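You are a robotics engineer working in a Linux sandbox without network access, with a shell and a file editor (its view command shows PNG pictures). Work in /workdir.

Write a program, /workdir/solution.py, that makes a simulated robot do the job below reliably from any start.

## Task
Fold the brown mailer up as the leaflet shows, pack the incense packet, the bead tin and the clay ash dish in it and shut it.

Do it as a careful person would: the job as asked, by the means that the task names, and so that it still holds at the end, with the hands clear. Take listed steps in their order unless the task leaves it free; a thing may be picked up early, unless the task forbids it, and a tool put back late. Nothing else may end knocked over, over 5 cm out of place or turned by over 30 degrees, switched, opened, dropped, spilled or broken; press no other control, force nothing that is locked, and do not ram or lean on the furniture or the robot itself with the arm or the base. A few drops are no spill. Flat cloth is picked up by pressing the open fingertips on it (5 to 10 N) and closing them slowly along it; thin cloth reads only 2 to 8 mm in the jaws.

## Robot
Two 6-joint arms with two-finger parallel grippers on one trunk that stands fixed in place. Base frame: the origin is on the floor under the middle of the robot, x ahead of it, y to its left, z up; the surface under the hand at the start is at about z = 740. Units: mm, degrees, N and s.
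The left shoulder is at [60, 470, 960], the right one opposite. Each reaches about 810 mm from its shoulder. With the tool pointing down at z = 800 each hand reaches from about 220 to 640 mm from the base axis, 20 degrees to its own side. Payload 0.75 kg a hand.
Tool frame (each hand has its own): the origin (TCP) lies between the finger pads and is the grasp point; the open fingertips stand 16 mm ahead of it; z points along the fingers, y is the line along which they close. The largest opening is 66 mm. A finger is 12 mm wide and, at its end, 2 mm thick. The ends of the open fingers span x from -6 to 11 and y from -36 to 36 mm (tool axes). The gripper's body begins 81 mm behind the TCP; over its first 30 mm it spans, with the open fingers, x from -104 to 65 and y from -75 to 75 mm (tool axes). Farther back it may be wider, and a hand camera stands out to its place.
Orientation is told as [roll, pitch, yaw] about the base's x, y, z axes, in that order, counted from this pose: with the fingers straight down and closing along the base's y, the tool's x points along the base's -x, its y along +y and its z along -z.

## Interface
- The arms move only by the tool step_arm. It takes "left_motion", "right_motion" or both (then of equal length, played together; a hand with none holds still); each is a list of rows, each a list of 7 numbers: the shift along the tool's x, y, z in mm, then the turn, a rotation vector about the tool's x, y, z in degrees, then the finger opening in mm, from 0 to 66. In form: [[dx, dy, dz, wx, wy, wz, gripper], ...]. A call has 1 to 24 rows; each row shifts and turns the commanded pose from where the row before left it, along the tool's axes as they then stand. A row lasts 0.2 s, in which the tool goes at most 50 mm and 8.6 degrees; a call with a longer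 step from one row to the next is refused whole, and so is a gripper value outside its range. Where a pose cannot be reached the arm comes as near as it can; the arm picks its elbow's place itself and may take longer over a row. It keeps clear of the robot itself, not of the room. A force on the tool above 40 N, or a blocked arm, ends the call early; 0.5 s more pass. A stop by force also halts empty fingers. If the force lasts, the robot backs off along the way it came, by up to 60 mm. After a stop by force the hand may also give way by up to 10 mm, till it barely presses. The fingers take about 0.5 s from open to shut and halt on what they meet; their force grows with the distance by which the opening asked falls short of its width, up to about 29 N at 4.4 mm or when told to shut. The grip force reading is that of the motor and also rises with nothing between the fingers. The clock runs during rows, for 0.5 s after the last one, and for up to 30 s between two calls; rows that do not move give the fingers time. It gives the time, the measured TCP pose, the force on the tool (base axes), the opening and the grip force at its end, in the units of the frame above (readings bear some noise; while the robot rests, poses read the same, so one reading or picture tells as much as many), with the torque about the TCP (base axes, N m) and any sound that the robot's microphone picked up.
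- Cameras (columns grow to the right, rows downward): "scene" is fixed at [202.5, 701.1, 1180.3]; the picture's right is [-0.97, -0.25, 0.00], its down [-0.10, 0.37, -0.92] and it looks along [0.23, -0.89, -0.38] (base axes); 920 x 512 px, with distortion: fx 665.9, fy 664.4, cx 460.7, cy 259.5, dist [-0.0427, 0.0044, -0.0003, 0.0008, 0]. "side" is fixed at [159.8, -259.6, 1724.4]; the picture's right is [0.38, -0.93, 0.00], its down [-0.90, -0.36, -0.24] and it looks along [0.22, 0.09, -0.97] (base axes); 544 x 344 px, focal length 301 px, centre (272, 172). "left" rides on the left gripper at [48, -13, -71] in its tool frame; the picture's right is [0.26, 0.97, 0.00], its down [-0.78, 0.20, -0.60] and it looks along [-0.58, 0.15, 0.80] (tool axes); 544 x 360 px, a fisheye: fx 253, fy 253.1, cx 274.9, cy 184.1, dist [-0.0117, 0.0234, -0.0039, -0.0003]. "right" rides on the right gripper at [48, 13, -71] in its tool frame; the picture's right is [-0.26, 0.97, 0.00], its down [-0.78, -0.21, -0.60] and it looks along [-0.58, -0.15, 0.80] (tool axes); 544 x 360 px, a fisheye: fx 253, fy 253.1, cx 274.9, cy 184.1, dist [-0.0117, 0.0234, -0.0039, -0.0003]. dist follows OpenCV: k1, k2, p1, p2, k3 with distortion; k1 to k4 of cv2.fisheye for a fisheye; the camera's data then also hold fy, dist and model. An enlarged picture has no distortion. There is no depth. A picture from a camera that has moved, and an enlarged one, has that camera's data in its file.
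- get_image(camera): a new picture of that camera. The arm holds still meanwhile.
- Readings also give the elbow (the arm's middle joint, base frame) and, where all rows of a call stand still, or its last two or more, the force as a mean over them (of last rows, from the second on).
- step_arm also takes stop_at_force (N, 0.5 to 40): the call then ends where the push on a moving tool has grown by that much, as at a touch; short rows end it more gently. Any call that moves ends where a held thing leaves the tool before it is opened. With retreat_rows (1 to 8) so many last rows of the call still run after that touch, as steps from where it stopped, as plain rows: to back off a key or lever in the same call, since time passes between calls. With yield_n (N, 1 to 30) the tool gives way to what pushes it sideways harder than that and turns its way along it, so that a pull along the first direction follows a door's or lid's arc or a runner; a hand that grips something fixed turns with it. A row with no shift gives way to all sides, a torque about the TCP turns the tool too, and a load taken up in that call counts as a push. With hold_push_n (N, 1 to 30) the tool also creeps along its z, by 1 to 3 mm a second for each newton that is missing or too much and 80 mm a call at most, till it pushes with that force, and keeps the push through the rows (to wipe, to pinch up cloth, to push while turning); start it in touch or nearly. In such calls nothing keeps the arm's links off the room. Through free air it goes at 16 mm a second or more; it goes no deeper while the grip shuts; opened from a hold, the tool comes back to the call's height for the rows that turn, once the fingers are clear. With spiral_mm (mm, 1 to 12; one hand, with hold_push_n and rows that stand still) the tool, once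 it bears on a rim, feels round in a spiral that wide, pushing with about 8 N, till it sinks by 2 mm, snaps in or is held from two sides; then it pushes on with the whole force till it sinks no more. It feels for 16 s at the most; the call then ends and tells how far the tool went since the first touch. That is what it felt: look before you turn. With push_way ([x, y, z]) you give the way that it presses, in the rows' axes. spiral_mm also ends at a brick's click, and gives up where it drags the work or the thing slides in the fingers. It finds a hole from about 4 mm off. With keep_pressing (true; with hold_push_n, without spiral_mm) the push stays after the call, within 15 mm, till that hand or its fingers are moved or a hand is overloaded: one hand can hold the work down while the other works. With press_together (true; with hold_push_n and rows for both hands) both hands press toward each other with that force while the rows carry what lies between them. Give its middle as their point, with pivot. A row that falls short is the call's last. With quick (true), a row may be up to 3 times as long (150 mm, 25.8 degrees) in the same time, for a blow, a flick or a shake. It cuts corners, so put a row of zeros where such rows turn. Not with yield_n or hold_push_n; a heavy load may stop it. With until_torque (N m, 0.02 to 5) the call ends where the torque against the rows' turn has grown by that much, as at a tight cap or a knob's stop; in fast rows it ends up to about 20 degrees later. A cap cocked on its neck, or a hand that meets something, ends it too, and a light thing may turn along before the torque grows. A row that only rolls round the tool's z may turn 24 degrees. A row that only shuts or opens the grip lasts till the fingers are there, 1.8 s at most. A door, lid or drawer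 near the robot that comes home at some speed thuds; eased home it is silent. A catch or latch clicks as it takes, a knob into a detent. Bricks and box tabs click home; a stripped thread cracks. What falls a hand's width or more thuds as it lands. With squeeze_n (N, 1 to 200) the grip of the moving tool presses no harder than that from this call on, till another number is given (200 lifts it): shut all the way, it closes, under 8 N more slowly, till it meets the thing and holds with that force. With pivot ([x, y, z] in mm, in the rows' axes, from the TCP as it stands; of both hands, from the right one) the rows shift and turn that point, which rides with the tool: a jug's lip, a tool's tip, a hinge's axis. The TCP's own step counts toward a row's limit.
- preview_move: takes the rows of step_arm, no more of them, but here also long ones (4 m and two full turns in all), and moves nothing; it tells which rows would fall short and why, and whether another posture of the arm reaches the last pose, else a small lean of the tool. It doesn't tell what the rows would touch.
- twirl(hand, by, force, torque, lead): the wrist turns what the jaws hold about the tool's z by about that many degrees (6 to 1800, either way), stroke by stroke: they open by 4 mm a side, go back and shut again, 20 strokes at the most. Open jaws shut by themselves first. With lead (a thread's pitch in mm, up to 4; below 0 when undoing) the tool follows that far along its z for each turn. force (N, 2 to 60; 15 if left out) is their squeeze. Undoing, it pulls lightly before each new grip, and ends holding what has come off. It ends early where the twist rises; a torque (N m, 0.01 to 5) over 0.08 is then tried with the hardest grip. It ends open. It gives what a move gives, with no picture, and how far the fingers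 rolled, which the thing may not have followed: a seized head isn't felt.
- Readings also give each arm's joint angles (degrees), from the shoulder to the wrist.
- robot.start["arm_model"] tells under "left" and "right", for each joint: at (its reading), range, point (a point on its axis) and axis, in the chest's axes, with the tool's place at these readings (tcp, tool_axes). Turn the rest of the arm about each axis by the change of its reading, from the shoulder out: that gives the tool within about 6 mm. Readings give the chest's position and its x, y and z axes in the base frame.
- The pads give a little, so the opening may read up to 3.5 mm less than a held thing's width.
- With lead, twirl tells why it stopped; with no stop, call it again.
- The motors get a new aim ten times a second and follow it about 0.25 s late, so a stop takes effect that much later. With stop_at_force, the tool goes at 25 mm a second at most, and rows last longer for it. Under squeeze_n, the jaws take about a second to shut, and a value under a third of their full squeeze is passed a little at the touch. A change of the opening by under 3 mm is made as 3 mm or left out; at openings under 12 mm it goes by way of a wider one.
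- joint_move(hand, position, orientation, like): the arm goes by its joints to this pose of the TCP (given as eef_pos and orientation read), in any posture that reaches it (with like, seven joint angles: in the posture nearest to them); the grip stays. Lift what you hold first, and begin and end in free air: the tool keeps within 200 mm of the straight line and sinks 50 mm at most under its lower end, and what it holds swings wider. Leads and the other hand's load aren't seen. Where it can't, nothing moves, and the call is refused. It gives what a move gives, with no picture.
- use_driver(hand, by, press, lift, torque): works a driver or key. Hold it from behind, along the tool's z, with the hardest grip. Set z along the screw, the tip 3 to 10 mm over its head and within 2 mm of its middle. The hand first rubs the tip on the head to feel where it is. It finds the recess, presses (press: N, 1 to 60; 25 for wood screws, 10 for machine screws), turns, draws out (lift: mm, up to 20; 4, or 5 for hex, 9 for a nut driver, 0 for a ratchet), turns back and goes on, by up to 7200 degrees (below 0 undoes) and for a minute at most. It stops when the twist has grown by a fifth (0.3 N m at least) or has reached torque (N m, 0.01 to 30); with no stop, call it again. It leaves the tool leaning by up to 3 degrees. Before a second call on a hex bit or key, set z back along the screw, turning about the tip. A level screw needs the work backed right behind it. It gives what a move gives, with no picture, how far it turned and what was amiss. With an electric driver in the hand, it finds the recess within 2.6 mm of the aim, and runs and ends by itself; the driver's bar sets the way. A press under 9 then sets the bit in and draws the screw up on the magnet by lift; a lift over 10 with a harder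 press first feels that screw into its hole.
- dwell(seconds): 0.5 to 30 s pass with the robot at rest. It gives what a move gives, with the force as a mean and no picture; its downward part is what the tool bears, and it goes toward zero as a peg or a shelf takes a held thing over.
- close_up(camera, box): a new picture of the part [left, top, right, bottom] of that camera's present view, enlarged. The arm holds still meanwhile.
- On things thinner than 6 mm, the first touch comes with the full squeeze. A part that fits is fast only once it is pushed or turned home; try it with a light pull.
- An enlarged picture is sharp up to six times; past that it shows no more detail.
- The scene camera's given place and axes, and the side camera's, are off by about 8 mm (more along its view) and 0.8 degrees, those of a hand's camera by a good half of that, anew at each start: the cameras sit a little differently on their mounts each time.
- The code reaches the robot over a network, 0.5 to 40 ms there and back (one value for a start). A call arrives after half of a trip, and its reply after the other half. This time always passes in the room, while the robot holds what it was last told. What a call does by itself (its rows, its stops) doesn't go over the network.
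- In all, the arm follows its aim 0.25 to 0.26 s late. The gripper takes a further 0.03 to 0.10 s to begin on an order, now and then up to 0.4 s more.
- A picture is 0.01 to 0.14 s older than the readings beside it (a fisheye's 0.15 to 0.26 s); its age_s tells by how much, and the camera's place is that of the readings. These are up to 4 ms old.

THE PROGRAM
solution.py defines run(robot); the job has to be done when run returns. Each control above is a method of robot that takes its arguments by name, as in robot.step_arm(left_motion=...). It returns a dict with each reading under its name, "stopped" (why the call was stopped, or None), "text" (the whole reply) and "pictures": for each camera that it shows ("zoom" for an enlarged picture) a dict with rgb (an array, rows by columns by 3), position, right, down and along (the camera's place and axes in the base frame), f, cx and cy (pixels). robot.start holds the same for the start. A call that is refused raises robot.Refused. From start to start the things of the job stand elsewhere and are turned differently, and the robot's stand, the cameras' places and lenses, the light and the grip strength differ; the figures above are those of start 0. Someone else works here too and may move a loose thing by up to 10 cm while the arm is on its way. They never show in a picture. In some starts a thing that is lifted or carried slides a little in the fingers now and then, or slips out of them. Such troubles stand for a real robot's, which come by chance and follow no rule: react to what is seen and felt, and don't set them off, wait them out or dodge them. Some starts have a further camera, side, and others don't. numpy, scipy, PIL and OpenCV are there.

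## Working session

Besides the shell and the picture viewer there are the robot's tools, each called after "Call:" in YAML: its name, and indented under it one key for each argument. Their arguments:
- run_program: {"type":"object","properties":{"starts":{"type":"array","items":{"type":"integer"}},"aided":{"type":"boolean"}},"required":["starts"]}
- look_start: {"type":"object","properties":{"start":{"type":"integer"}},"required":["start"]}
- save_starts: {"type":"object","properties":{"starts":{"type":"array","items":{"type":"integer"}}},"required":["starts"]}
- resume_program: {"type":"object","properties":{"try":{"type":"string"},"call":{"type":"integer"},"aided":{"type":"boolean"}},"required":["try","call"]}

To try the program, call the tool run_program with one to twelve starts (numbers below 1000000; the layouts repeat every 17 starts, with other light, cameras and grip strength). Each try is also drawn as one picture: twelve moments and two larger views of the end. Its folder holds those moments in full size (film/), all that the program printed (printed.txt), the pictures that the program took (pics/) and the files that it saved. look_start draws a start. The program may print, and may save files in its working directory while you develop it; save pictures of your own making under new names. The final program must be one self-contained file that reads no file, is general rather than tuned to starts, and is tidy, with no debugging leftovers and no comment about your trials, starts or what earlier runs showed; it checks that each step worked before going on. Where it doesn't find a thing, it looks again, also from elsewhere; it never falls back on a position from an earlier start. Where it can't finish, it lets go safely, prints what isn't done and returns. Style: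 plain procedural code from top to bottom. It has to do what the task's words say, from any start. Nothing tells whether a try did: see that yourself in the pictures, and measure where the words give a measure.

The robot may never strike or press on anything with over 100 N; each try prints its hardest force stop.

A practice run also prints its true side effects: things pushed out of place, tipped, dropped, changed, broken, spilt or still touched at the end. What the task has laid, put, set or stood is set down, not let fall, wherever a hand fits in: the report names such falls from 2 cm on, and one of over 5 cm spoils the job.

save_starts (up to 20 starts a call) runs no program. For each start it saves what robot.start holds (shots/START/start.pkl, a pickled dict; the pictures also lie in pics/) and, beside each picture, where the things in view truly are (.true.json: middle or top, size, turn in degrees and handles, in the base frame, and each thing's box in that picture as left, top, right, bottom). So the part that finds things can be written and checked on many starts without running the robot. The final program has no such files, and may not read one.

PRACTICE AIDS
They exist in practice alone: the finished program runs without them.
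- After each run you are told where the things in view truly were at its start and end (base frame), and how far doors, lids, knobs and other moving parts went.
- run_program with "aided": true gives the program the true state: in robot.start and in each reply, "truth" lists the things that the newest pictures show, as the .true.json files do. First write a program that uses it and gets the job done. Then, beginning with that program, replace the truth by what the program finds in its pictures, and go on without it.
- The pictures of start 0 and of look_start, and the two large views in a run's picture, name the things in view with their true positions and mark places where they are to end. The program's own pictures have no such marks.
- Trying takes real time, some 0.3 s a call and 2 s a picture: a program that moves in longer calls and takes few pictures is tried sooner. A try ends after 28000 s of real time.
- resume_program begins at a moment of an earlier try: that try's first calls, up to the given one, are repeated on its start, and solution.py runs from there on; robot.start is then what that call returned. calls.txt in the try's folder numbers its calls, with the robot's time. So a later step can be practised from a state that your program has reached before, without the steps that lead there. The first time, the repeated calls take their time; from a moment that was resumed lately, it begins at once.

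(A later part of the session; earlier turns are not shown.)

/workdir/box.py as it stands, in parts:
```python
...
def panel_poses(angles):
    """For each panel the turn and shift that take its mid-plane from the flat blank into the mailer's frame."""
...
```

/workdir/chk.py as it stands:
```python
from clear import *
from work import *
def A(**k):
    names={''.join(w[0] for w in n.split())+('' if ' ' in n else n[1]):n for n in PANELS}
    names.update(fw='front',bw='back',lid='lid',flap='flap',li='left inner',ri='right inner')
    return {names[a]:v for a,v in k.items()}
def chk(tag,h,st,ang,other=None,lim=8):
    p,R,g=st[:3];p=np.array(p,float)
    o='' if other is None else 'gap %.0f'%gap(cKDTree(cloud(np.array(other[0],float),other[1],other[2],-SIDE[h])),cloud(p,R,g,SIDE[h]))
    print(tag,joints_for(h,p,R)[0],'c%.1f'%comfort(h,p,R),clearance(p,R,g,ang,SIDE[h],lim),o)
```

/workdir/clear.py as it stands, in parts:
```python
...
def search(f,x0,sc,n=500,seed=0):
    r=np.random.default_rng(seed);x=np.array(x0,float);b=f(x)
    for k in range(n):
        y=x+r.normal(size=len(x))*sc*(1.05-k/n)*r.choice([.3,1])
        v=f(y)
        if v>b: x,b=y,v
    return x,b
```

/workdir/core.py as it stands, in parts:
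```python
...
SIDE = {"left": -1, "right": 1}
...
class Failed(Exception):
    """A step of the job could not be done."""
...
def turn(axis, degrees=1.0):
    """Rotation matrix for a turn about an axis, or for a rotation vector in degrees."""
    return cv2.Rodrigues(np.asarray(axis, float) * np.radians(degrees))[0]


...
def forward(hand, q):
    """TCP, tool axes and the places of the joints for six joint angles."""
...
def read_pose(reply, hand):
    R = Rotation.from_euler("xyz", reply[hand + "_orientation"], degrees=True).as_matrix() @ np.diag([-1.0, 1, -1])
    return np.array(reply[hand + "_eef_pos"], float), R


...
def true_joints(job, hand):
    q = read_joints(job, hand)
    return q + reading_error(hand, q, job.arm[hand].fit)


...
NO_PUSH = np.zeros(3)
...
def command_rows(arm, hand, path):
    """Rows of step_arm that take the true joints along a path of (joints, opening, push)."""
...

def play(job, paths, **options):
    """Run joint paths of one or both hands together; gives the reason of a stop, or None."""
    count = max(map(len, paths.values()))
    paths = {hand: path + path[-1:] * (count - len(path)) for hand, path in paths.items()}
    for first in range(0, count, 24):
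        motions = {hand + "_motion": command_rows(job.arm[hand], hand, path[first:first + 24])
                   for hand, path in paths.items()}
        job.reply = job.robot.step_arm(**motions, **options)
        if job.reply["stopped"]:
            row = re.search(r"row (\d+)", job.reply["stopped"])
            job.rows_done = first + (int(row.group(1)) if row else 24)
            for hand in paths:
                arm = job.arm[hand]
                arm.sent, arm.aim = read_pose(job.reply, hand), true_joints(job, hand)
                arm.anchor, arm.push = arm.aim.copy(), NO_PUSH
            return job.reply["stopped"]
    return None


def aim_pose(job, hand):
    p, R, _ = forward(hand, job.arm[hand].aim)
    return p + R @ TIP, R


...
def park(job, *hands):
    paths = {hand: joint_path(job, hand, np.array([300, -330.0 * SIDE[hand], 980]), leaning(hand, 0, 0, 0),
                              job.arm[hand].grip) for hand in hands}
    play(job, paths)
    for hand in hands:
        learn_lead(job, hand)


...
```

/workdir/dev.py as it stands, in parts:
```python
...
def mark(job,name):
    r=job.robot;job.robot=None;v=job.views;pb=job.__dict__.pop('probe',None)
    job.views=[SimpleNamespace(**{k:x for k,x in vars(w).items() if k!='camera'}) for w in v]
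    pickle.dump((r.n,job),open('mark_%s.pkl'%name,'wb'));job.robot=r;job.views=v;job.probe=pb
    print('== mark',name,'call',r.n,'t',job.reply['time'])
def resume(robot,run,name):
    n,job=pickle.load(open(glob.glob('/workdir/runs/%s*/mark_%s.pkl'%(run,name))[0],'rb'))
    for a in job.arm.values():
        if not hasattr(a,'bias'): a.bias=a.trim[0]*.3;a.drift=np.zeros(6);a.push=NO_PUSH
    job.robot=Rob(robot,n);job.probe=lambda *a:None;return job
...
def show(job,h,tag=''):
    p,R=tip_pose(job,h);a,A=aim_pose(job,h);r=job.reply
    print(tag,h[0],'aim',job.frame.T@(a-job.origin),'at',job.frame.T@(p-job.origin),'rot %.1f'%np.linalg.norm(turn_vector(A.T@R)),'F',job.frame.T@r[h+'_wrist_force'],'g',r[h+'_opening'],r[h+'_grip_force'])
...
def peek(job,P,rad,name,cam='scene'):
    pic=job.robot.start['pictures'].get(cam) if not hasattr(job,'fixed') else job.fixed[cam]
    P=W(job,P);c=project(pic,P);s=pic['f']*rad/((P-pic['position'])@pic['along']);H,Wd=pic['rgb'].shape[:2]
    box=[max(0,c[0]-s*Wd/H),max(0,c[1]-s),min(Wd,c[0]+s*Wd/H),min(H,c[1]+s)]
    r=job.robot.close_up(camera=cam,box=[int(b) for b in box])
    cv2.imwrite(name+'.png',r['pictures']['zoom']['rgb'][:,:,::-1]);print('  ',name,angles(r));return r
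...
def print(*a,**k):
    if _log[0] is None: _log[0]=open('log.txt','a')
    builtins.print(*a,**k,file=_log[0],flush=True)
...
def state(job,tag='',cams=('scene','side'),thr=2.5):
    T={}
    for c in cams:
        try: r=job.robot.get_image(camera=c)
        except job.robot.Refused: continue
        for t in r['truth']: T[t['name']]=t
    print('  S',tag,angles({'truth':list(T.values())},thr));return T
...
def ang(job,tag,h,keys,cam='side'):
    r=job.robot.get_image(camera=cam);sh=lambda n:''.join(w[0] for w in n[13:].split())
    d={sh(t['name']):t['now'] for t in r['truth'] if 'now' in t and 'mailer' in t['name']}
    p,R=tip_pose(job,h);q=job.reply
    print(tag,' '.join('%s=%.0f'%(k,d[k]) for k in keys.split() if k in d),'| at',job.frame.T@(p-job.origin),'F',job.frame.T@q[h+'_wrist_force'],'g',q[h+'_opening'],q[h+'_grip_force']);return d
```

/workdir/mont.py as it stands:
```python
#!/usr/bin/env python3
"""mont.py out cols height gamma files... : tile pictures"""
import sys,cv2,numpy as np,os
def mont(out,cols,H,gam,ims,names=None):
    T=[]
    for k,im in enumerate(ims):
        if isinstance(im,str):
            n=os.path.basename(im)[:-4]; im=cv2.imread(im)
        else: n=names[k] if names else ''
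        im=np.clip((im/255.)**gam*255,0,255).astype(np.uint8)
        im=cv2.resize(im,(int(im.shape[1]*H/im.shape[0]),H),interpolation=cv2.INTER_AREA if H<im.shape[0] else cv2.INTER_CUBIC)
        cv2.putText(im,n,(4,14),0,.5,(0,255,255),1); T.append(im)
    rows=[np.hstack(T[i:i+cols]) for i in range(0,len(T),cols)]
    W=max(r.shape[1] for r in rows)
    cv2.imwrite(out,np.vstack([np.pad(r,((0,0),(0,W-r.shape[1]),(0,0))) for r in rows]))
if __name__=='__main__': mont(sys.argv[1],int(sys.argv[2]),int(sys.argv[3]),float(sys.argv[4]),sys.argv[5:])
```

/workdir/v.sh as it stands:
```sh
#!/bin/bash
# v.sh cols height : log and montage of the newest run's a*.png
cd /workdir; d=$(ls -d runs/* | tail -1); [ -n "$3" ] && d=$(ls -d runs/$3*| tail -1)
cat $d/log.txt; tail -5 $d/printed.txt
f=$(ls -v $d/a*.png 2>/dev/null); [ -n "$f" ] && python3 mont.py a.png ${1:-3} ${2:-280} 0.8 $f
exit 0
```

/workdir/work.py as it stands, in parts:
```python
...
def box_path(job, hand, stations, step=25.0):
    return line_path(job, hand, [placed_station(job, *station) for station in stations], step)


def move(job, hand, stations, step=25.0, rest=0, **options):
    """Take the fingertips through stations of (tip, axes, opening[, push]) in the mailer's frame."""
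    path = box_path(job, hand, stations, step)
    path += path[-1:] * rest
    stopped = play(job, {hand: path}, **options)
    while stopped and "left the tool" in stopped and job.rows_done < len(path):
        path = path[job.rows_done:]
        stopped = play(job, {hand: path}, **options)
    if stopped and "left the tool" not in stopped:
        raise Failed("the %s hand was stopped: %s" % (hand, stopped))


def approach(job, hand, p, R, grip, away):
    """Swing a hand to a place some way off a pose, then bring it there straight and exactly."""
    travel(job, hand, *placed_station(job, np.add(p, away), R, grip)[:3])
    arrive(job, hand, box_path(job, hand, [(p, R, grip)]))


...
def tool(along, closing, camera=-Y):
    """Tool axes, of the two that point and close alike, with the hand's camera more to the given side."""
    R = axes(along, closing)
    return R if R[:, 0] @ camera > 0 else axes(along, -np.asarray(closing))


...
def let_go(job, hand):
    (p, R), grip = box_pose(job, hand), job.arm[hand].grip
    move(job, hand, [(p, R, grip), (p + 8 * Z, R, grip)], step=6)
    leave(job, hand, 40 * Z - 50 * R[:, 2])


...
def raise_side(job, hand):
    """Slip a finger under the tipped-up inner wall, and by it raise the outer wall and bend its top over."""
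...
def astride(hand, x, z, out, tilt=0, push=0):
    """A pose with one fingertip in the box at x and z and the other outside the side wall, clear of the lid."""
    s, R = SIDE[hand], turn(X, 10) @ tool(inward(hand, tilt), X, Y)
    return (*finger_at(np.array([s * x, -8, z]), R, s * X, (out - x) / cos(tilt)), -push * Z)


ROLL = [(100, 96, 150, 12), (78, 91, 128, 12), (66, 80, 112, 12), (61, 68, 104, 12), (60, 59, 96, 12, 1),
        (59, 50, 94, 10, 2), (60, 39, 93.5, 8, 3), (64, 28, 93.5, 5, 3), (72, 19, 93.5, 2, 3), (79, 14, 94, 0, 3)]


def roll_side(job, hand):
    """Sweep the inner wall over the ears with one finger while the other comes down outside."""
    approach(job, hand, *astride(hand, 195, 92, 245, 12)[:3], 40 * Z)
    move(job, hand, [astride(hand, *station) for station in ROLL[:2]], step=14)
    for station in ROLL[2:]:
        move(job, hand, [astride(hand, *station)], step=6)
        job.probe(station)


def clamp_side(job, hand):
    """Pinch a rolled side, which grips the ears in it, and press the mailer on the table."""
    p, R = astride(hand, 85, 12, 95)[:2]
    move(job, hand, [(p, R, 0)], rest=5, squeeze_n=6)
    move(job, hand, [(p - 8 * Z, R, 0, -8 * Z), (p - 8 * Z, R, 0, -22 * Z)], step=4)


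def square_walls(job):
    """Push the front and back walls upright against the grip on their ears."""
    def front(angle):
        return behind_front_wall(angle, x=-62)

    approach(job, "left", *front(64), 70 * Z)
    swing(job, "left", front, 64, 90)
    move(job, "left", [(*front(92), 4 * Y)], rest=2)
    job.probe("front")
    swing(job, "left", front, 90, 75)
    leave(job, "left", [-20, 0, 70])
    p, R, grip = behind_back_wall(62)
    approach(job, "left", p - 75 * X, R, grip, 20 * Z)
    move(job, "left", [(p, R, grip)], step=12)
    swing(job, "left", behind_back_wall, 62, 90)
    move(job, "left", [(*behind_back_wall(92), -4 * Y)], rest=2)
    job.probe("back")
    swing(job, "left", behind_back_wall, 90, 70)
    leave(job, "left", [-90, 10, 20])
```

Call:
resume_program:
  try: "045_start4"
  call: 252
  aided: true

```text
start 4: the program ran to its end; ended at 566 s after 95 calls; force stops 0; side effects: mailer right side is still touched; mailer right inner is still touched; picture: runs/051_start4/film.png
truly, at the start (base frame, mm): brown mailer middle [373.0, -67.0, 741.0], turned -77.0 degrees; incense packet middle [321.0, -357.0, 749.0], turned 145.0 degrees; brown mailer inside top [377.0, -66.0, 743.0], turned -77.0 degrees; bead tin middle [567.0, 291.0, 749.0], turned 32.0 degrees; clay ash dish middle [567.0, -237.0, 748.0], turned -143.0 degrees; brown mailer left outer wall middle [345.0, 55.0, 741.0], turned to -0.0 degrees (shut 90.0, open 0.0); brown mailer left wall top middle [337.0, 89.0, 741.0], turned to 0.0 degrees (shut 90.0, open 0.0); brown mailer left inner wall middle [329.0, 122.0, 741.0], turned to 0.0 degrees (shut 90.0, open 0.0); brown mailer left back ear middle [429.0, 63.0, 741.0], turned to 0.0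 degrees (shut 90.0, open 0.0); brown mailer left front ear middle [265.0, 25.0, 741.0], turned to -0.0 degrees (shut 90.0, open 0.0); brown mailer right front ear middle [317.0, -197.0, 741.0], turned to -0.0 degrees (shut 90.0, open 0.0); brown mailer right wall top middle [410.0, -222.0, 741.0], turned to 0.0 degrees (shut 90.0, open 0.0); brown mailer right outer wall middle [402.0, -188.0, 741.0], turned to -0.0 degrees (shut 90.0, open 0.0); brown mailer right inner wall middle [418.0, -256.0, 741.0], turned to 0.0 degrees (shut 90.0, open 0.0); brown mailer back wall middle [457.0, -47.0, 741.0], turned to -0.0 degrees (shut 90.0, open 0.0); brown mailer front wall middle [290.0, -86.0, 741.0], turned to 0.0 degrees (shut 90.0, open 0.0)
truly, at the end (base frame, mm): brown mailer middle [370.0, 23.0, 742.0], turned -89.0 degrees; incense packet middle [321.0, -357.0, 749.0], turned 145.0 degrees; brown mailer inside top [374.0, 23.0, 743.0], turned -89.0 degrees; bead tin middle [567.0, 291.0, 749.0], turned 32.0 degrees; clay ash dish middle [567.0, -237.0, 748.0], turned -143.0 degrees; brown mailer right outer wall middle [372.0, -70.0, 773.0], turned to 90.4 degrees (shut 90.0, open 0.0); brown mailer right front ear middle [337.0, -68.0, 775.0], turned to 90.0 degrees (shut 90.0, open 0.0); brown mailer right inner wall middle [372.0, -64.0, 777.0], turned to 118.6 degrees (shut 90.0, open 0.0); brown mailer right wall top middle [372.0, -67.0, 806.0], turned to 61.0 degrees (shut 90.0, open 0.0); brown mailer right back ear middle [407.0, -66.0, 775.0], turned to 90.0 degrees (shut 90.0, open 0.0); brown mailer front wall middle [312.0, 22.0, 773.0], turned to 81.4 degrees (shut 90.0, open 0.0); brown mailer back wall middle [429.0, 24.0, 773.0], turned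 to 81.2 degrees (shut 90.0, open 0.0); brown mailer right lid wing middle [444.0, -81.0, 856.0], turned to 1.2 degrees (shut 90.0, open 0.0); brown mailer lid middle [442.0, 24.0, 856.0], turned to 0.1 degrees (shut 90.0, open 0.0); brown mailer left front ear middle [334.0, 115.0, 775.0], turned to 83.2 degrees (shut 90.0, open 0.0); brown mailer left back ear middle [404.0, 115.0, 775.0], turned to 86.9 degrees (shut 90.0, open 0.0)
truly, parts that move: brown mailer left outer wall turns from 90 (shut) to 0 (open) degrees: -0 at the start, -0 to 91.4 on the way, 63 at the end; brown mailer left wall top turns from 90 (shut) to 0 (open) degrees: 0 at the start, 0 to 65.7 on the way, 35.9 at the end; brown mailer left inner wall turns from 90 (shut) to 0 (open) degrees: 0 at the start, 0 to 114.6 on the way, 73.7 at the end; brown mailer left back ear turns from 90 (shut) to 0 (open) degrees: 0 at the start, 0 to 97.9 on the way, 86.9 at the end; brown mailer left front ear turns from 90 (shut) to 0 (open) degrees: -0 at the start, -0 to 98.2 on the way, 83.2 at the end; brown mailer right front ear turns from 90 (shut) to 0 (open) degrees: -0 at the start, -0 to 95.8 on the way, 90 at the end; brown mailer right wall top turns from 90 (shut) to 0 (open) degrees: 0 at the start, 0 to 64 on the way, 61 at the end; brown mailer right outer wall turns from 90 (shut) to 0 (open) degrees: -0 at the start, -0 to 91.2 on the way, 90.4 at the end
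```

```bash
cd /workdir && ./v.sh | cut -c1-200
```

```text
   [263] STOP stopped in row 2 (right hand): the held thing left the tool; the commanded pose is now the measured one
   [266] STOP stopped in row 1 (right hand): the held thing left the tool; the commanded pose is now the measured one
rolled row=90 rwt=55 riw=118 rfe=90 rbe=90 fw=81 | at [83.8 -8.4 15.9] F [0.8 0.1 1.1] g 15.2 1.5
clamped row=90 rwt=59 riw=120 rfe=90 rbe=90 fw=81 | at [90.5 -8.8  3.5] F [-2.   0.3 20.6] g 9.6 4.3
  S  row=90.4 rfe=89.9 riw=119.4 rwt=59.8 rbe=90.0 fw=81.4 lfe=82.8 lbe=87.4 bw=80.3 [([370.0, 22.0, 741.0], -88.0, 0)]
== mark clamped call 274 t 473.6
front fw=81 bw=81 | at [-62.1 -20.   51.3] F [-3.1 -6.4 -2.5] g 66.0 0.6
back fw=82 | at [-90.5  32.1  62.7] F [-3.6  0.4  1.5] g 66.0 0.4
  S  row=90.4 rfe=90.0 riw=118.8 rwt=60.8 rbe=90.0 fw=81.5 lbe=87.4 liw=13.9 bw=81.1 [([368.0, 22.0, 741.0], -87.0, 0)]
== mark square call 299 t 511.0
half low=35 lwt=7 liw=25 lfe=83 fw=82 | at [-148.5  -11.1  113.7] F [-0.6 -0.4 -3.2] g 66.0 0.3
raised low=90 lwt=23 liw=42 fw=82 | at [-36.3  -5.7 117.8] F [-2.9 -2.5  2.5] g 65.7 0.0
  S  row=90.4 rfe=90.0 riw=118.6 rwt=61.0 rbe=90.0 liw=21.3 fw=81.4 bw=81.1 lwt=10.1 [([368.0, 22.0, 741.0], -87.0, 0)]
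== mark lraised call 313 t 532.3
(66, 80, 112, 12) low=91 lwt=24 liw=39 lfe=94 lbe=94 | at [-92.9  -0.5  79.5] F [-4.8 -1.5  2.1] g 46.5 0.2
(61, 68, 104, 12) low=91 lwt=44 liw=42 lfe=98 lbe=98 | at [-85.3   0.5  69.4] F [-4.6 -3.1  3. ] g 43.4 0.1
(60, 59, 96, 12, 1) low=91 lwt=61 liw=42 lfe=91 lbe=91 | at [-79.9   0.8  61.2] F [-3.5 -2.   3.6] g 36.3 0.1
(59, 50, 94, 10, 2) low=90 lwt=65 liw=51 lfe=91 lbe=91 | at [-77.9   0.7  54. ] F [-3.4 -0.9  4.5] g 36.6 0.6
   [329] STOP stopped in row 2 (left hand): the held thing left the tool; the commanded pose is now the measured one
(60, 39, 93.5, 8, 3) low=90 lwt=64 liw=72 lfe=91 lbe=91 | at [-79.1   1.   41.5] F [0.3 0.4 1.1] g 34.1 1.6
(64, 28, 93.5, 5, 3) low=89 lwt=66 liw=101 lfe=89 lbe=89 fw=81 | at [-87.9  -8.8   8.3] F [-2.1 -1.1  1. ] g 30.4 0.4
(72, 19, 93.5, 2, 3) low=90 lwt=65 liw=108 lfe=89 lbe=89 fw=81 | at [-90.1  -8.8   4.1] F [-3.  -3.2  6.6] g 21.1 0.0
   [335] STOP stopped in row 1 (left hand): the held thing left the tool; the commanded pose is now the measured one
(79, 14, 94, 0, 3) low=90 lwt=64 liw=114 lfe=90 lbe=90 fw=81 | at [-92.   -7.8   4.1] F [-1.2 -1.   5. ] g 14.3 0.1
== mark lnear call 336 t 555.1
   a1 low=90.0 liw=114.2 row=90.4 rfe=90.0 riw=118.6 lfe=89.6 lwt=63.9 rwt=61.0 lbe=89.6 rbe=90.0 fw=81.4 [([369.0, 21.0, 741.0], -88.0, 0)]
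g10 low=90 lwt=64 liw=115 lfe=90 lbe=90 fw=81 | at [-90.8  -7.6   4.3] F [4.5 1.5 3.2] g 10.8 0.5
open low=90 lwt=61 liw=112 lfe=90 lbe=90 fw=81 | at [-94.6  -6.3   4.2] F [1.3 0.3 4.4] g 29.8 0.1
  S  row=90.4 rfe=90.0 riw=118.6 rwt=61.0 rbe=90.0 fw=81.4 bw=81.2 lfe=83.2 lbe=86.9 [([370.0, 23.0, 742.0], -89.0, 0)]
   a2 row=90.4 rfe=90.0 riw=118.6 rwt=61.0 rbe=90.0 fw=81.4 bw=81.2 rlw=1.2 lfe=83.2 lbe=86.9 [([370.0, 23.0, 742.0], -89.0, 0)]
```

```bash
cd /workdir && grep -n "^ *32[5-9]\|^ *33[0-3]" runs/051_start4/calls.txt | cut -c1-420; python3 - <<'E'
import pickle,numpy as np
from core import *
np.set_printoptions(precision=1,suppress=True,linewidth=200)
f=open('runs/051_start4/trace.pkl','rb');T=[]
while True:
    try:T.append(pickle.load(f))
    except EOFError:break
for t in T[-16:]:
    s,r=t['left'][:2];print(forward('left',s)[0],forward('left',r)[0],s-r,t['left'][4])
E
```

```text
325:325 547.9 s step_arm
326:326 547.9 s get_image
327:327 548.9 s step_arm
328:328 548.9 s get_image
329:329 550.5 s step_arm
330:330 550.6 s get_image
331:331 552.3 s step_arm
332:332 552.3 s get_image
333:333 553.3 s step_arm
[341.2 257.2 820.2] [349.8 248.7 841.4] [ 0.2  2.7  0.9 -1.8 -0.4  1.5] [ 1.  1.  1.  1. -1.  1.]
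[341.  257.2 819.7] [349.7 248.8 841.2] [ 0.2  2.8  0.9 -1.6 -0.5  1.4] [ 1.  1.  1.  1. -1.  1.]
[340.8 256.9 819.5] [349.4 248.8 840.9] [ 0.2  2.8  0.9 -1.5 -0.4  1.1] [ 1.  1.  1.  1. -1.  1.]
[354.1 139.7 820. ] [360.2 138.6 843. ] [ 0.7  3.  -0.1 -0.9 -0.5  0.9] [ 1.  1. -1. -1.  1.  1.]
[355.2 125.7 809.5] [361.5 125.2 832.7] [ 0.6  3.1 -0.2 -0.1 -0.5  0.3] [ 1.  1. -1. -1. -1.  1.]
[355.4 119.7 797.9] [363.1 117.9 822.6] [ 0.7  3.1 -0.  -0.5 -0.5  1. ] [ 1.  1. -1. -1. -1.  1.]
[354.9 116.2 788.5] [363.7 112.7 814.4] [ 0.6  3.1  0.3  0.  -0.7  0.3] [ 1.  1. -1. -1. -1.  1.]
[353.6 115.6 779.2] [363.5 110.2 807.3] [ 0.5  3.2  0.6 -0.1 -0.9  0.2] [ 1.  1. -1. -1.  1.  1.]
[363.6 111.1 794.8] [363.6 111.1 794.8] [0. 0. 0. 0. 0. 0.] [ 1.  1. -1. -1.  1.  1.]
[352.1 117.8 758.5] [353.5 118.1 762.2] [ 0.2  0.5 -0.1 -0.  -0.1 -0.1] [ 1.  1. -1. -1.  1.  1.]
[351.4 121.1 750.8] [353.  119.8 757.9] [ 0.1  1.1 -0.3 -0.2  0.2  0.6] [ 1.  1. -1. -1.  1.  1.]
[353.5 121.2 757.8] [353.5 121.2 757.8] [0. 0. 0. 0. 0. 0.] [ 1.  1. -1. -1.  1.  1.]
[354.9 129.  755.4] [353.8 120.5 757.9] [-0.8 -0.   0.6  0.1  0.4 -0.5] [-1. -1.  1.  1. -1. -1.]
[354.9 129.  755.4] [355.  124.2 757.9] [-0.4  0.1  0.3  0.   0.2 -0.4] [-1. -1.  1.  1. -1. -1.]
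[341.2 119.7 836.5] [339.  122.9 827.2] [-0.1 -1.  -0.3  0.3  0.1 -0.6] [ 1. -1. -1.  1.  1. -1.]
[299.2 336.6 981.9] [299.7 335.1 980.9] [ 0.1 -0.2  0.  -0.4  0.3  0.8] [-1. -1.  1.  1.  1.  1.]
```

```bash
cd /workdir && python3 - <<'E'
import pickle,numpy as np
from core import *
np.set_printoptions(precision=1,suppress=True,linewidth=200)
f=open('runs/051_start4/trace.pkl','rb');T=[]
while True:
    try:T.append(pickle.load(f))
    except EOFError:break
for i,t in enumerate(T[:60]):
    if i in (5,8,9,10,11,12,13,16,18,19,20,21,22,25,28,30,40,50,55):print(i,*[x for h in SIDE for x in (t[h][0]-t[h][1],np.array(t[h][2]))])
E
```

```text
5 [ 0.2  1.9  1.1 -0.1 -0.6  0.1] [-1.3  2.7 18.1] [ 0.7  0.6 -0.6 -0.1 -0.4  0.8] [-2.1 -5.1  1.9]
8 [ 0.2  1.9  1.1 -0.1 -0.6  0.1] [-1.8  2.8 17.5] [ 0.9  0.8 -0.3  0.2 -0.1  0.4] [-1.5 -5.5  6. ]
9 [ 0.1  1.9  1.1 -0.2 -0.6  0.1] [-1.3  1.4  5. ] [0. 0. 0. 0. 0. 0.] [ 0.1 -1.5  1.5]
10 [ 0.2  2.   1.1 -0.1 -0.5  0.1] [-0.4 -0.5  1.4] [ 0.8  0.9 -0.6  0.1  0.6  0.4] [-0.6 -3.7  4.2]
11 [ 0.2  2.   1.1 -0.  -0.6  0.2] [-0.2  0.1  0.1] [ 0.3  0.7 -0.3  0.2  0.1  0.2] [-1.2 -2.9  2.4]
12 [ 0.2  2.   1.1  0.  -0.7  0.1] [-0.1  0.8 -1.1] [0. 0. 0. 0. 0. 0.] [ 0.1 -0.8  1.1]
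13 [ 0.2  2.   1.1  0.  -0.7  0.1] [-0.7 -0.3  1. ] [-0.3 -0.5  0.1 -0.   0.4 -0.1] [ 1.9  4.2 -0.6]
16 [ 0.2  1.1  0.4  0.2 -0.4 -0.3] [ 0.5  0.8 -1.5] [-0.1  2.7  1.5  0.4  0.3  0.1] [ 0.4  1.7 21.3]
18 [ 0.5  2.9  1.   0.2 -0.5 -0. ] [1.1 0.2 0.7] [-0.1  2.7  1.5  0.4  0.3  0.1] [ 1.   1.7 22.6]
19 [ 0.4  2.7  1.3  0.5 -0.7 -0. ] [0.9 0.  1.2] [-0.1  2.7  1.5  0.4  0.3  0.1] [ 1.3  1.5 21.8]
20 [ 0.4  2.6  1.3  0.4 -0.7 -0. ] [ 1.2 -0.4  1.2] [-0.1  2.7  1.5  0.4  0.3  0. ] [ 0.4  2.1 21.3]
21 [ 0.5  2.6  1.2  0.5 -0.6 -0.1] [ 0.3 -0.5  0.2] [-0.1  2.7  1.5  0.4  0.3  0. ] [ 0.4  1.2 22. ]
22 [-0.9  2.5  0.   0.2 -0.7 -0.5] [-6.1  2.6  0.4] [-0.1  2.7  1.4  0.4  0.5  0.1] [ 0.3  0.6 21.2]
25 [-0.1  1.   1.5 -0.  -0.5 -0.1] [ 2.2 -3.3 -0.3] [ 0.1  2.7  1.4  0.4  0.4 -0.2] [ 0.1  0.7 22.1]
28 [-1.   2.1  0.4 -1.5 -1.7 -0.9] [-2.8 -0.6  2.2] [ 0.1  2.7  1.4  0.4  0.4 -0.2] [ 0.3  0.7 21.2]
30 [-1.1  2.1  0.1 -1.8 -1.4 -0.6] [-2.4 -0.3  1.7] [ 0.1  2.7  1.4  0.4  0.4 -0.2] [ 0.9  1.3 22.1]
40 [-1.1  2.1  0.2 -1.1 -2.  -0.9] [-2.   0.2  1.9] [-0.1  2.7  1.4  0.4  0.4 -0.2] [-0.4  2.3 22.3]
50 [ 0.7  3.  -0.1 -0.9 -0.5  0.9] [-2.2  2.9  1.3] [-0.1  2.7  1.3  0.4  0.5 -0.2] [-0.8  1.8 21.3]
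55 [0. 0. 0. 0. 0. 0.] [ 0.4 -0.3  1.1] [-0.1  2.8  1.4  0.3  0.3 -0.1] [-0.1 -0.7  3.6]
```

```bash
cd /workdir && python3 - <<'E'
s=open('core.py').read()
a=s.index('def play(');b=s.index('def aim_pose')
s=s[:a]+'''def play(job, paths, carrying=False, **options):
    """Run joint paths of one or both hands together; gives the reason of a stop, or None.

    Card that springs out from between the fingers ends a call and slackens both arms; such a call is taken up again.
    """
    while any(paths.values()):
        count = min(24, max(map(len, paths.values())))
        paths = {hand: path + (path[-1:] or [held_row(job, hand)]) * (count - len(path)) for hand, path in paths.items()}
        motions = {hand + "_motion": command_rows(job.arm[hand], hand, path[:count]) for hand, path in paths.items()}
        job.reply = job.robot.step_arm(**motions, **options)
        options.pop("squeeze_n", None)
        stopped = job.reply["stopped"]
        if not stopped:
            paths = {hand: path[count:] for hand, path in paths.items()}
            continue
        for hand, arm in job.arm.items():
            arm.sent = read_pose(job.reply, hand)
        if carrying or "left the tool" not in stopped:
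            for hand, arm in job.arm.items():
                arm.aim, arm.push = true_joints(job, hand), NO_PUSH
                arm.anchor = arm.aim.copy()
            return stopped
        row = re.search(r"row (\\d+)", stopped)
        done = int(row.group(1)) if row else count
        paths = {hand: paths[hand][done - 1:] + paths[hand][-1:] if hand in paths else [] for hand in SIDE}
    return None


def held_row(job, hand):
    arm = job.arm[hand]
    return arm.aim, arm.grip, arm.push


'''+s[b:]
open('core.py','w').write(s)
s=open('work.py').read()
a=s.index('    path = box_path(job, hand, stations, step)\n    path +=');b=s.index('def approach')
s=s[:a]+'''    path = box_path(job, hand, stations, step)
    stopped = play(job, {hand: path + path[-1:] * rest}, **options)
    if stopped:
        raise Failed("the %s hand was stopped: %s" % (hand, stopped))


'''+s[b:]
s=s[:s.index('def square_walls')]+'''def on_ear(wall, angle, grip=0):
    """The left hand's pose with a folded ear between its fingers, as the ear's wall stands at an angle."""
    name, end = "left %s ear" % wall, 1 if wall == "back" else -1
    R, p = panel_poses({wall: angle, name: 90})[name]
    return p + R @ [-130, 69 * end, 0], turn(X, (22 if wall == "back" else 8) + end * (angle - 90)) @ tool(-Z, X, Y), grip


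def square_wall(job, wall):
    """Take a wall by its left ear and turn it upright, against the grip on its right ear."""
    approach(job, "left", *on_ear(wall, 79, 36), -75 * on_ear(wall, 79)[1][:, 2])
    move(job, "left", [on_ear(wall, 79)], rest=5, squeeze_n=12)
    job.probe("pinched")
    move(job, "left", [(*on_ear(wall, angle), -push * Z) for angle, push in ((80, 4), (86, 5), (92, 6), (94, 10))], step=5)
    job.probe(wall)
    p, R, grip = on_ear(wall, 91, 24)
    move(job, "left", [(p, R, 0), (p, R, grip), (p, R, grip), (p - 75 * R[:, 2], R, grip)], squeeze_n=200)
'''
s=s.replace("move(job, hand, [(p, R, 0)], rest=5, squeeze_n=6)","move(job, hand, [(p, R, 0)], rest=6, squeeze_n=8)")
open('work.py','w').write(s)
E
cat > t1.py <<'E'
from chk import *
ears=dict(lfe=90,lbe=90,rfe=90,rbe=90)
hold=astride('right',85,4,95)
for wall in ('front','back'):
  for w in (79,92): chk(wall+'%d'%w,'left',on_ear(wall,w,36),A(fw=w if wall=='front' else 91,bw=w if wall=='back' else 79,ro=90,rt=60,ri=120,li=14,**ears),hold,12)
E
python3 t1.py
cat > solution.py <<'E'
import sys; sys.path.insert(0,'/workdir')
from dev import *
def run(robot):
    job=resume(robot,'045_start4','raised');k=[0]
    job.fixed=pickle.load(open('/workdir/shots/4/start.pkl','rb'))['pictures']
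    pr=lambda t,h='right':ang(job,t,h,'row rwt riw rfe rbe fw bw')
    show(job,'left')
    roll_side(job,'right');pr('rolled')
    clamp_side(job,'right');pr('clamped');show(job,'left')
    let_go(job,'left');state(job)
    mark(job,'clamped')
    job.probe=lambda t:ang(job,t,'left','fw bw','scene')
    square_wall(job,'front');square_wall(job,'back');state(job)
    mark(job,'square')
    job.probe=lambda t:ang(job,t,'left','low lwt liw lfe lbe fw bw','scene')
    raise_side(job,'left');state(job)
    mark(job,'lraised')
    roll_side(job,'left')
    mark(job,'lnear')
    peek(job,[-90,0,40],70,'a1')
    p,R=astride('left',85,13,95)[:2]
    move(job,'left',[(p,R,10.5)],rest=3);job.probe('g10')
    move(job,'left',[(p,R,30),(p,R,30)]);job.probe('open');move(job,'left',[(p-80*R[:,2],R,30)]);park(job,'left');state(job)
    peek(job,[-90,0,40],70,'a2')
E
```

```text
front79 [ 59  31 107 -28  36 -99] c1.4 ['f+/front 6(d54)'] gap 36
front92 [  53   34   99   -7   43 -122] c2.8 ['f+/front 6(d54)'] gap 30
back79 [  52   35   97  -13   43 -119] c2.8 [] gap 30
back92 [ 57  34 105 -38  34 -92] c1.9 ['f+/front 11(d70)'] gap 30
```

Call:
resume_program:
  try: "045_start4"
  call: 252
  aided: true

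```text
start 4: the program ran to its end; ended at 554 s after 92 calls; force stops 0; side effects: mailer is still touched; mailer right side is still touched; mailer right inner is still touched; picture: runs/052_start4/film.png
truly, at the start (base frame, mm): brown mailer middle [373.0, -67.0, 741.0], turned -77.0 degrees; incense packet middle [321.0, -357.0, 749.0], turned 145.0 degrees; brown mailer inside top [377.0, -66.0, 743.0], turned -77.0 degrees; bead tin middle [567.0, 291.0, 749.0], turned 32.0 degrees; clay ash dish middle [567.0, -237.0, 748.0], turned -143.0 degrees; brown mailer left outer wall middle [345.0, 55.0, 741.0], turned to -0.0 degrees (shut 90.0, open 0.0); brown mailer left wall top middle [337.0, 89.0, 741.0], turned to 0.0 degrees (shut 90.0, open 0.0); brown mailer left inner wall middle [329.0, 122.0, 741.0], turned to 0.0 degrees (shut 90.0, open 0.0); brown mailer left back ear middle [429.0, 63.0, 741.0], turned to 0.0 degrees (shut 90.0, open 0.0); brown mailer left front ear middle [265.0, 25.0, 741.0], turned to -0.0 degrees (shut 90.0, open 0.0); brown mailer right front ear middle [317.0, -197.0, 741.0], turned to -0.0 degrees (shut 90.0, open 0.0); brown mailer right wall top middle [410.0, -222.0, 741.0], turned to 0.0 degrees (shut 90.0, open 0.0); brown mailer right outer wall middle [402.0, -188.0, 741.0], turned to -0.0 degrees (shut 90.0, open 0.0); brown mailer right inner wall middle [418.0, -256.0, 741.0], turned to 0.0 degrees (shut 90.0, open 0.0); brown mailer back wall middle [457.0, -47.0, 741.0], turned to -0.0 degrees (shut 90.0, open 0.0); brown mailer front wall middle [290.0, -86.0, 741.0], turned to 0.0 degrees (shut 90.0, open 0.0)
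truly, at the end (base frame, mm): brown mailer middle [370.0, 20.0, 741.0], turned -88.0 degrees; incense packet middle [321.0, -357.0, 749.0], turned 145.0 degrees; brown mailer inside top [374.0, 20.0, 743.0], turned -88.0 degrees; bead tin middle [567.0, 291.0, 749.0], turned 32.0 degrees; clay ash dish middle [567.0, -237.0, 748.0], turned -143.0 degrees; brown mailer right front ear middle [343.0, -71.0, 772.0], turned to 89.9 degrees (shut 90.0, open 0.0); brown mailer right outer wall middle [373.0, -73.0, 773.0], turned to 90.4 degrees (shut 90.0, open 0.0); brown mailer right inner wall middle [373.0, -67.0, 777.0], turned to 118.6 degrees (shut 90.0, open 0.0); brown mailer right back ear middle [403.0, -69.0, 771.0], turned to 89.9 degrees (shut 90.0, open 0.0); brown mailer right wall top middle [373.0, -70.0, 806.0], turned to 61.0 degrees (shut 90.0, open 0.0); brown mailer front wall middle [316.0, 18.0, 773.0], turned to 89.9 degrees (shut 90.0, open 0.0); brown mailer back wall middle [424.0, 22.0, 773.0], turned to 90.7 degrees (shut 90.0, open 0.0); brown mailer right lid wing middle [425.0, -84.0, 857.0], turned to 1.3 degrees (shut 90.0, open 0.0); brown mailer lid middle [422.0, 22.0, 857.0], turned to 0.7 degrees (shut 90.0, open 0.0); brown mailer left front ear middle [337.0, 110.0, 772.0], turned to 86.4 degrees (shut 90.0, open 0.0); brown mailer left back ear middle [397.0, 112.0, 771.0], turned to 87.8 degrees (shut 90.0, open 0.0)
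truly, parts that move: brown mailer left outer wall turns from 90 (shut) to 0 (open) degrees: -0 at the start, -0 to 90.4 on the way, 54.7 at the end; brown mailer left wall top turns from 90 (shut) to 0 (open) degrees: 0 at the start, 0 to 99.1 on the way, 58 at the end; brown mailer left inner wall turns from 90 (shut) to 0 (open) degrees: 0 at the start, 0 to 71.2 on the way, 37.8 at the end; brown mailer left back ear turns from 90 (shut) to 0 (open) degrees: 0 at the start, 0 to 90.4 on the way, 87.8 at the end; brown mailer left front ear turns from 90 (shut) to 0 (open) degrees: -0 at the start, -0 to 91.8 on the way, 86.4 at the end; brown mailer right front ear turns from 90 (shut) to 0 (open) degrees: -0 at the start, -0 to 95.3 on the way, 89.9 at the end; brown mailer right wall top turns from 90 (shut) to 0 (open) degrees: 0 at the start, 0 to 65.3 on the way, 61 at the end; brown mailer right outer wall turns from 90 (shut) to 0 (open) degrees: -0 at the start, -0 to 91.1 on the way, 90.4 at the end
```

```bash
cd /workdir && ./v.sh | cut -c1-200
```

```text
 l aim [-91.  -18.    4.6] at [-89.4 -17.4   5. ] rot 0.3 F [-2.8 -2.1 17.8] g 65.1 0.1
   [265] STOP stopped in row 2 (right hand): the held thing left the tool; the commanded pose is now the measured one
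rolled row=90 rwt=62 riw=112 rfe=90 rbe=90 fw=81 | at [89.3 -5.  18.3] F [ 7.5 -2.8  8.3] g 13.3 6.4
clamped row=90 rwt=61 riw=118 rfe=90 rbe=90 fw=81 | at [91.9 -5.5  3.4] F [-2.9  4.1 18. ] g 9.0 10.4
 l aim [-91.  -18.    4.6] at [-89.6 -16.4   4.7] rot 0.2 F [-2.5 -0.8 18.3] g 65.1 0.1
  S  row=90.3 riw=118.1 rfe=89.9 rwt=61.6 rbe=89.9 lfe=83.0 lbe=87.6 fw=81.3 bw=80.7 [([371.0, 21.0, 741.0], -88.0, 0)]
== mark clamped call 275 t 473.9
pinched fw=81 | at [-91.4 -18.9  23.1] F [ 4.   1.  -0.1] g 2.5 7.3
front fw=91 | at [-89.2 -15.5  16.3] F [-3.7 -5.  16.3] g 2.5 13.1
pinched fw=91 | at [-89.8  16.4  22.1] F [1.9 1.8 0.1] g 2.5 8.0
back fw=91 bw=91 | at [-90.5  14.3  14. ] F [ 0.7  0.9 11.4] g 2.5 12.9
  S  rfe=89.9 row=90.4 riw=118.4 rbe=89.9 rwt=61.2 lfe=83.2 lbe=87.8 fw=90.6 bw=90.9 [([371.0, 21.0, 741.0], -88.0, 0)]
== mark square call 296 t 496.4
half low=35 lwt=8 liw=27 lfe=84 fw=90 | at [-146.2  -14.9  111.5] F [-0.6 -1.3 -1.8] g 65.7 0.6
raised low=90 lwt=30 liw=41 fw=90 | at [-34.  -12.9 113.8] F [-2.9 -3.2  3.2] g 65.7 0.1
  S  rfe=89.9 row=90.4 riw=118.6 rbe=89.9 rwt=61.0 liw=20.6 fw=90.0 bw=90.8 lwt=13.8 [([371.0, 20.0, 741.0], -88.0, 0)]
== mark lraised call 310 t 520.7
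(66, 80, 112, 12) low=90 lwt=31 liw=37 lfe=90 lbe=90 | at [-91.8  -4.9  77.4] F [-4.  -2.9  2.2] g 46.5 0.1
(61, 68, 104, 12) low=90 lwt=52 liw=39 lfe=90 lbe=90 | at [-84.3  -4.   67.2] F [-4.5 -1.6  3. ] g 43.1 0.1
(60, 59, 96, 12, 1) low=90 lwt=69 liw=38 lfe=90 lbe=90 | at [-79.3  -3.9  58.3] F [-3.4 -1.3  2.1] g 37.2 0.0
(59, 50, 94, 10, 2) low=90 lwt=83 liw=37 lfe=90 lbe=90 | at [-77.3  -4.5  49.2] F [-2.9 -1.4  3.5] g 37.2 0.4
(60, 39, 93.5, 8, 3) low=90 lwt=99 liw=39 lfe=90 lbe=90 fw=90 | at [-78.2  -4.9  38.1] F [-2.  -2.5  3.7] g 32.2 1.1
(64, 28, 93.5, 5, 3) low=90 lwt=99 liw=53 lfe=90 lbe=90 fw=90 | at [-80.   -4.5  28.4] F [-2.3 -1.3  2.2] g 28.5 1.6
(72, 19, 93.5, 2, 3) low=90 lwt=98 liw=61 lfe=90 lbe=90 fw=90 | at [-82.5  -3.5  25.9] F [-4.3 -3.1 12. ] g 23.2 6.7
(79, 14, 94, 0, 3) low=90 lwt=98 liw=62 lfe=90 lbe=90 fw=90 | at [-82.9  -3.4  25.6] F [-7.3 -4.5 15.5] g 22.3 27.4
== mark lnear call 333 t 542.6
   a1 liw=62.2 low=89.7 rfe=89.9 row=90.4 lfe=89.5 riw=118.6 lwt=98.1 lbe=89.5 rbe=89.9 rwt=61.0 fw=89.9 [([371.0, 20.0, 741.0], -88.0, 0)]
g10 low=89 lwt=92 liw=71 lfe=89 lbe=89 fw=90 | at [-83.8  -3.3  25.7] F [ 0.7 -0.2  7.5] g 20.5 27.4
open low=89 lwt=92 liw=68 lfe=89 lbe=89 fw=90 | at [-85.2  -3.4  24.8] F [1.5 0.4 1.2] g 30.4 0.5
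  S  rfe=89.9 row=90.4 riw=118.6 rbe=89.9 rwt=61.0 fw=89.9 bw=90.7 lfe=86.4 lbe=87.8 [([370.0, 20.0, 741.0], -88.0, 0)]
   a2 rfe=89.9 row=90.4 riw=118.6 rbe=89.9 rwt=61.0 fw=89.9 bw=90.7 rlw=1.3 l=0.7 lfe=86.4 lbe=87.8 [([370.0, 20.0, 741.0], -88.0, 0)]
```

```bash
cd /workdir && python3 - <<'E'
s=open('work.py').read()
a=s.index('ROLL = ');b=s.index('def roll_side')
s=s[:a]+'''ROLL = [(100, 96, 150, 12), (78, 91, 128, 12), (66, 80, 112, 12), (61, 68, 104, 12), (60, 59, 96, 12, 1),
        (59, 50, 94, 10, 2), (58, 39, 93.5, 8, 2), (57, 28, 93.5, 4, 2), (58, 19, 94, 0, 1),
        (66, 21, 94.5, -2, -1), (75, 24, 94.5, -2, -1), (83.5, 27, 94.5, 0, -1)]


'''+s[b:]
open('work.py','w').write(s)
E
cat > solution.py <<'E'
import sys; sys.path.insert(0,'/workdir')
from dev import *
def run(robot):
    job=resume(robot,'052_start4','lraised');k=[0]
    job.fixed=pickle.load(open('/workdir/shots/4/start.pkl','rb'))['pictures']
    job.probe=lambda t:ang(job,t,'left','low lwt liw lfe lbe fw bw','scene')
    roll_side(job,'left')
    mark(job,'lnear')
    for z,f in ((24,1),(20,2),(16,3)):
        move(job,'left',[astride('left',84.3,z,94.5,0,f)],step=4);job.probe(z)
    p,R=astride('left',85,16,95)[:2]
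    move(job,'left',[(p,R,30),(p,R,30)]);job.probe('open');move(job,'left',[(p-80*R[:,2],R,30)]);park(job,'left');state(job)
    peek(job,[-90,0,40],70,'a2')
E
```

```text
(no output)
```

Call:
resume_program:
  try: "052_start4"
  call: 310
  aided: true

```text
start 4: the program ran to its end; ended at 556 s after 41 calls; force stops 0; side effects: mailer is still touched; mailer right side is still touched; mailer right inner is still touched; picture: runs/053_start4/film.png
truly, at the start (base frame, mm): brown mailer middle [373.0, -67.0, 741.0], turned -77.0 degrees; incense packet middle [321.0, -357.0, 749.0], turned 145.0 degrees; brown mailer inside top [377.0, -66.0, 743.0], turned -77.0 degrees; bead tin middle [567.0, 291.0, 749.0], turned 32.0 degrees; clay ash dish middle [567.0, -237.0, 748.0], turned -143.0 degrees; brown mailer left outer wall middle [345.0, 55.0, 741.0], turned to -0.0 degrees (shut 90.0, open 0.0); brown mailer left wall top middle [337.0, 89.0, 741.0], turned to 0.0 degrees (shut 90.0, open 0.0); brown mailer left inner wall middle [329.0, 122.0, 741.0], turned to 0.0 degrees (shut 90.0, open 0.0); brown mailer left back ear middle [429.0, 63.0, 741.0], turned to 0.0 degrees (shut 90.0, open 0.0); brown mailer left front ear middle [265.0, 25.0, 741.0], turned to -0.0 degrees (shut 90.0, open 0.0); brown mailer right front ear middle [317.0, -197.0, 741.0], turned to -0.0 degrees (shut 90.0, open 0.0); brown mailer right wall top middle [410.0, -222.0, 741.0], turned to 0.0 degrees (shut 90.0, open 0.0); brown mailer right outer wall middle [402.0, -188.0, 741.0], turned to -0.0 degrees (shut 90.0, open 0.0); brown mailer right inner wall middle [418.0, -256.0, 741.0], turned to 0.0 degrees (shut 90.0, open 0.0); brown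 mailer back wall middle [457.0, -47.0, 741.0], turned to -0.0 degrees (shut 90.0, open 0.0); brown mailer front wall middle [290.0, -86.0, 741.0], turned to 0.0 degrees (shut 90.0, open 0.0)
truly, at the end (base frame, mm): brown mailer middle [371.0, 20.0, 741.0], turned -88.0 degrees; incense packet middle [321.0, -357.0, 749.0], turned 145.0 degrees; brown mailer inside top [375.0, 20.0, 743.0], turned -88.0 degrees; bead tin middle [567.0, 291.0, 749.0], turned 32.0 degrees; clay ash dish middle [567.0, -237.0, 748.0], turned -143.0 degrees; brown mailer right front ear middle [343.0, -71.0, 772.0], turned to 90.0 degrees (shut 90.0, open 0.0); brown mailer right outer wall middle [373.0, -73.0, 773.0], turned to 90.4 degrees (shut 90.0, open 0.0); brown mailer right inner wall middle [373.0, -67.0, 777.0], turned to 118.7 degrees (shut 90.0, open 0.0); brown mailer right back ear middle [403.0, -69.0, 771.0], turned to 89.9 degrees (shut 90.0, open 0.0); brown mailer right wall top middle [373.0, -70.0, 806.0], turned to 60.9 degrees (shut 90.0, open 0.0); brown mailer front wall middle [316.0, 18.0, 773.0], turned to 89.9 degrees (shut 90.0, open 0.0); brown mailer back wall middle [424.0, 21.0, 773.0], turned to 90.7 degrees (shut 90.0, open 0.0); brown mailer right lid wing middle [425.0, -84.0, 857.0], turned to 1.3 degrees (shut 90.0, open 0.0); brown mailer lid middle [422.0, 21.0, 857.0], turned to 0.7 degrees (shut 90.0, open 0.0); brown mailer left front ear middle [338.0, 110.0, 772.0], turned to 86.4 degrees (shut 90.0, open 0.0); brown mailer left back ear middle [398.0, 111.0, 771.0], turned to 87.8 degrees (shut 90.0, open 0.0)
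truly, parts that move: brown mailer left outer wall turns from 90 (shut) to 0 (open) degrees: -0 at the start, -0 to 90.4 on the way, 51.6 at the end; brown mailer left wall top turns from 90 (shut) to 0 (open) degrees: 0 at the start, 0 to 98.7 on the way, 56.1 at the end; brown mailer left inner wall turns from 90 (shut) to 0 (open) degrees: 0 at the start, 0 to 103.1 on the way, 56.4 at the end; brown mailer left back ear turns from 90 (shut) to 0 (open) degrees: 0 at the start, 0 to 90.4 on the way, 87.8 at the end; brown mailer left front ear turns from 90 (shut) to 0 (open) degrees: -0 at the start, -0 to 91.8 on the way, 86.4 at the end; brown mailer right front ear turns from 90 (shut) to 0 (open) degrees: -0 at the start, -0 to 95.3 on the way, 90 at the end; brown mailer right wall top turns from 90 (shut) to 0 (open) degrees: 0 at the start, 0 to 65.3 on the way, 60.9 at the end; brown mailer right outer wall turns from 90 (shut) to 0 (open) degrees: -0 at the start, -0 to 91.1 on the way, 90.4 at the end
```

```bash
cd /workdir && ./v.sh | cut -c1-200
```

```text
(66, 80, 112, 12) low=90 lwt=31 liw=37 lfe=90 lbe=90 | at [-91.3  -4.3  77.5] F [-4.9 -2.5  3.2] g 46.2 0.0
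(61, 68, 104, 12) low=90 lwt=50 liw=40 lfe=90 lbe=90 | at [-83.8  -3.5  67.2] F [-4.4 -1.7  3.5] g 43.1 0.0
(60, 59, 96, 12, 1) low=90 lwt=67 liw=39 lfe=90 lbe=90 | at [-77.9  -3.2  58.8] F [-3.  -2.   2.8] g 37.2 0.0
(59, 50, 94, 10, 2) low=90 lwt=83 liw=38 lfe=90 lbe=90 | at [-77.1  -4.1  48.8] F [-2.4 -1.2  2. ] g 37.2 0.2
(58, 39, 93.5, 8, 2) low=90 lwt=98 liw=37 lfe=90 lbe=90 fw=90 | at [-77.   -4.8  38.2] F [-2.9 -1.3  2.8] g 34.7 0.6
(57, 28, 93.5, 4, 2) low=89 lwt=98 liw=45 lfe=90 lbe=90 fw=90 | at [-77.   -3.8  29.2] F [-3.9 -2.1  3.6] g 35.6 1.5
(58, 19, 94, 0, 1) low=89 lwt=98 liw=51 lfe=90 lbe=90 fw=90 | at [-77.   -3.4  22.5] F [-3.7 -1.2  4.1] g 35.6 1.3
(66, 21, 94.5, -2, -1) low=90 lwt=99 liw=58 lfe=90 lbe=90 fw=90 | at [-80.7  -3.2  24.5] F [-4.2 -1.1  0.7] g 26.7 4.1
(75, 24, 94.5, -2, -1) low=89 lwt=91 liw=73 lfe=89 lbe=89 fw=90 | at [-83.5  -3.1  26.7] F [ 3.5  2.7 -2.7] g 21.4 13.5
(83.5, 27, 94.5, 0, -1) low=89 lwt=73 liw=100 lfe=90 lbe=90 fw=90 | at [-86.9  -3.3  29.9] F [ 4.3  3.6 -3.6] g 13.6 13.4
== mark lnear call 337 t 545.0
24 low=89 lwt=72 liw=101 lfe=90 lbe=90 fw=90 | at [-87.5  -3.1  27.7] F [-0.2  1.3  4.8] g 13.3 13.8
20 low=89 lwt=72 liw=101 lfe=90 lbe=90 fw=90 | at [-87.6  -3.   27.6] F [-1.5 -1.8 10.7] g 13.0 13.5
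16 low=90 lwt=70 liw=103 lfe=90 lbe=90 fw=90 | at [-86.9  -2.9  27. ] F [-3.  -3.7 18.2] g 13.0 13.0
open low=89 lwt=76 liw=91 lfe=89 lbe=89 fw=90 | at [-89.1  -5.1  19.2] F [ 2.3  1.  -2. ] g 30.1 0.5
  S  rfe=90.0 row=90.4 riw=118.7 rbe=89.9 rwt=60.9 fw=89.9 bw=90.7 lfe=86.4 lbe=87.8 [([371.0, 20.0, 741.0], -88.0, 0)]
   a2 rfe=90.0 row=90.4 riw=118.7 rbe=89.9 rwt=60.9 fw=89.9 bw=90.7 rlw=1.3 l=0.7 lfe=86.4 lbe=87.8 [([371.0, 20.0, 741.0], -88.0, 0)]
```

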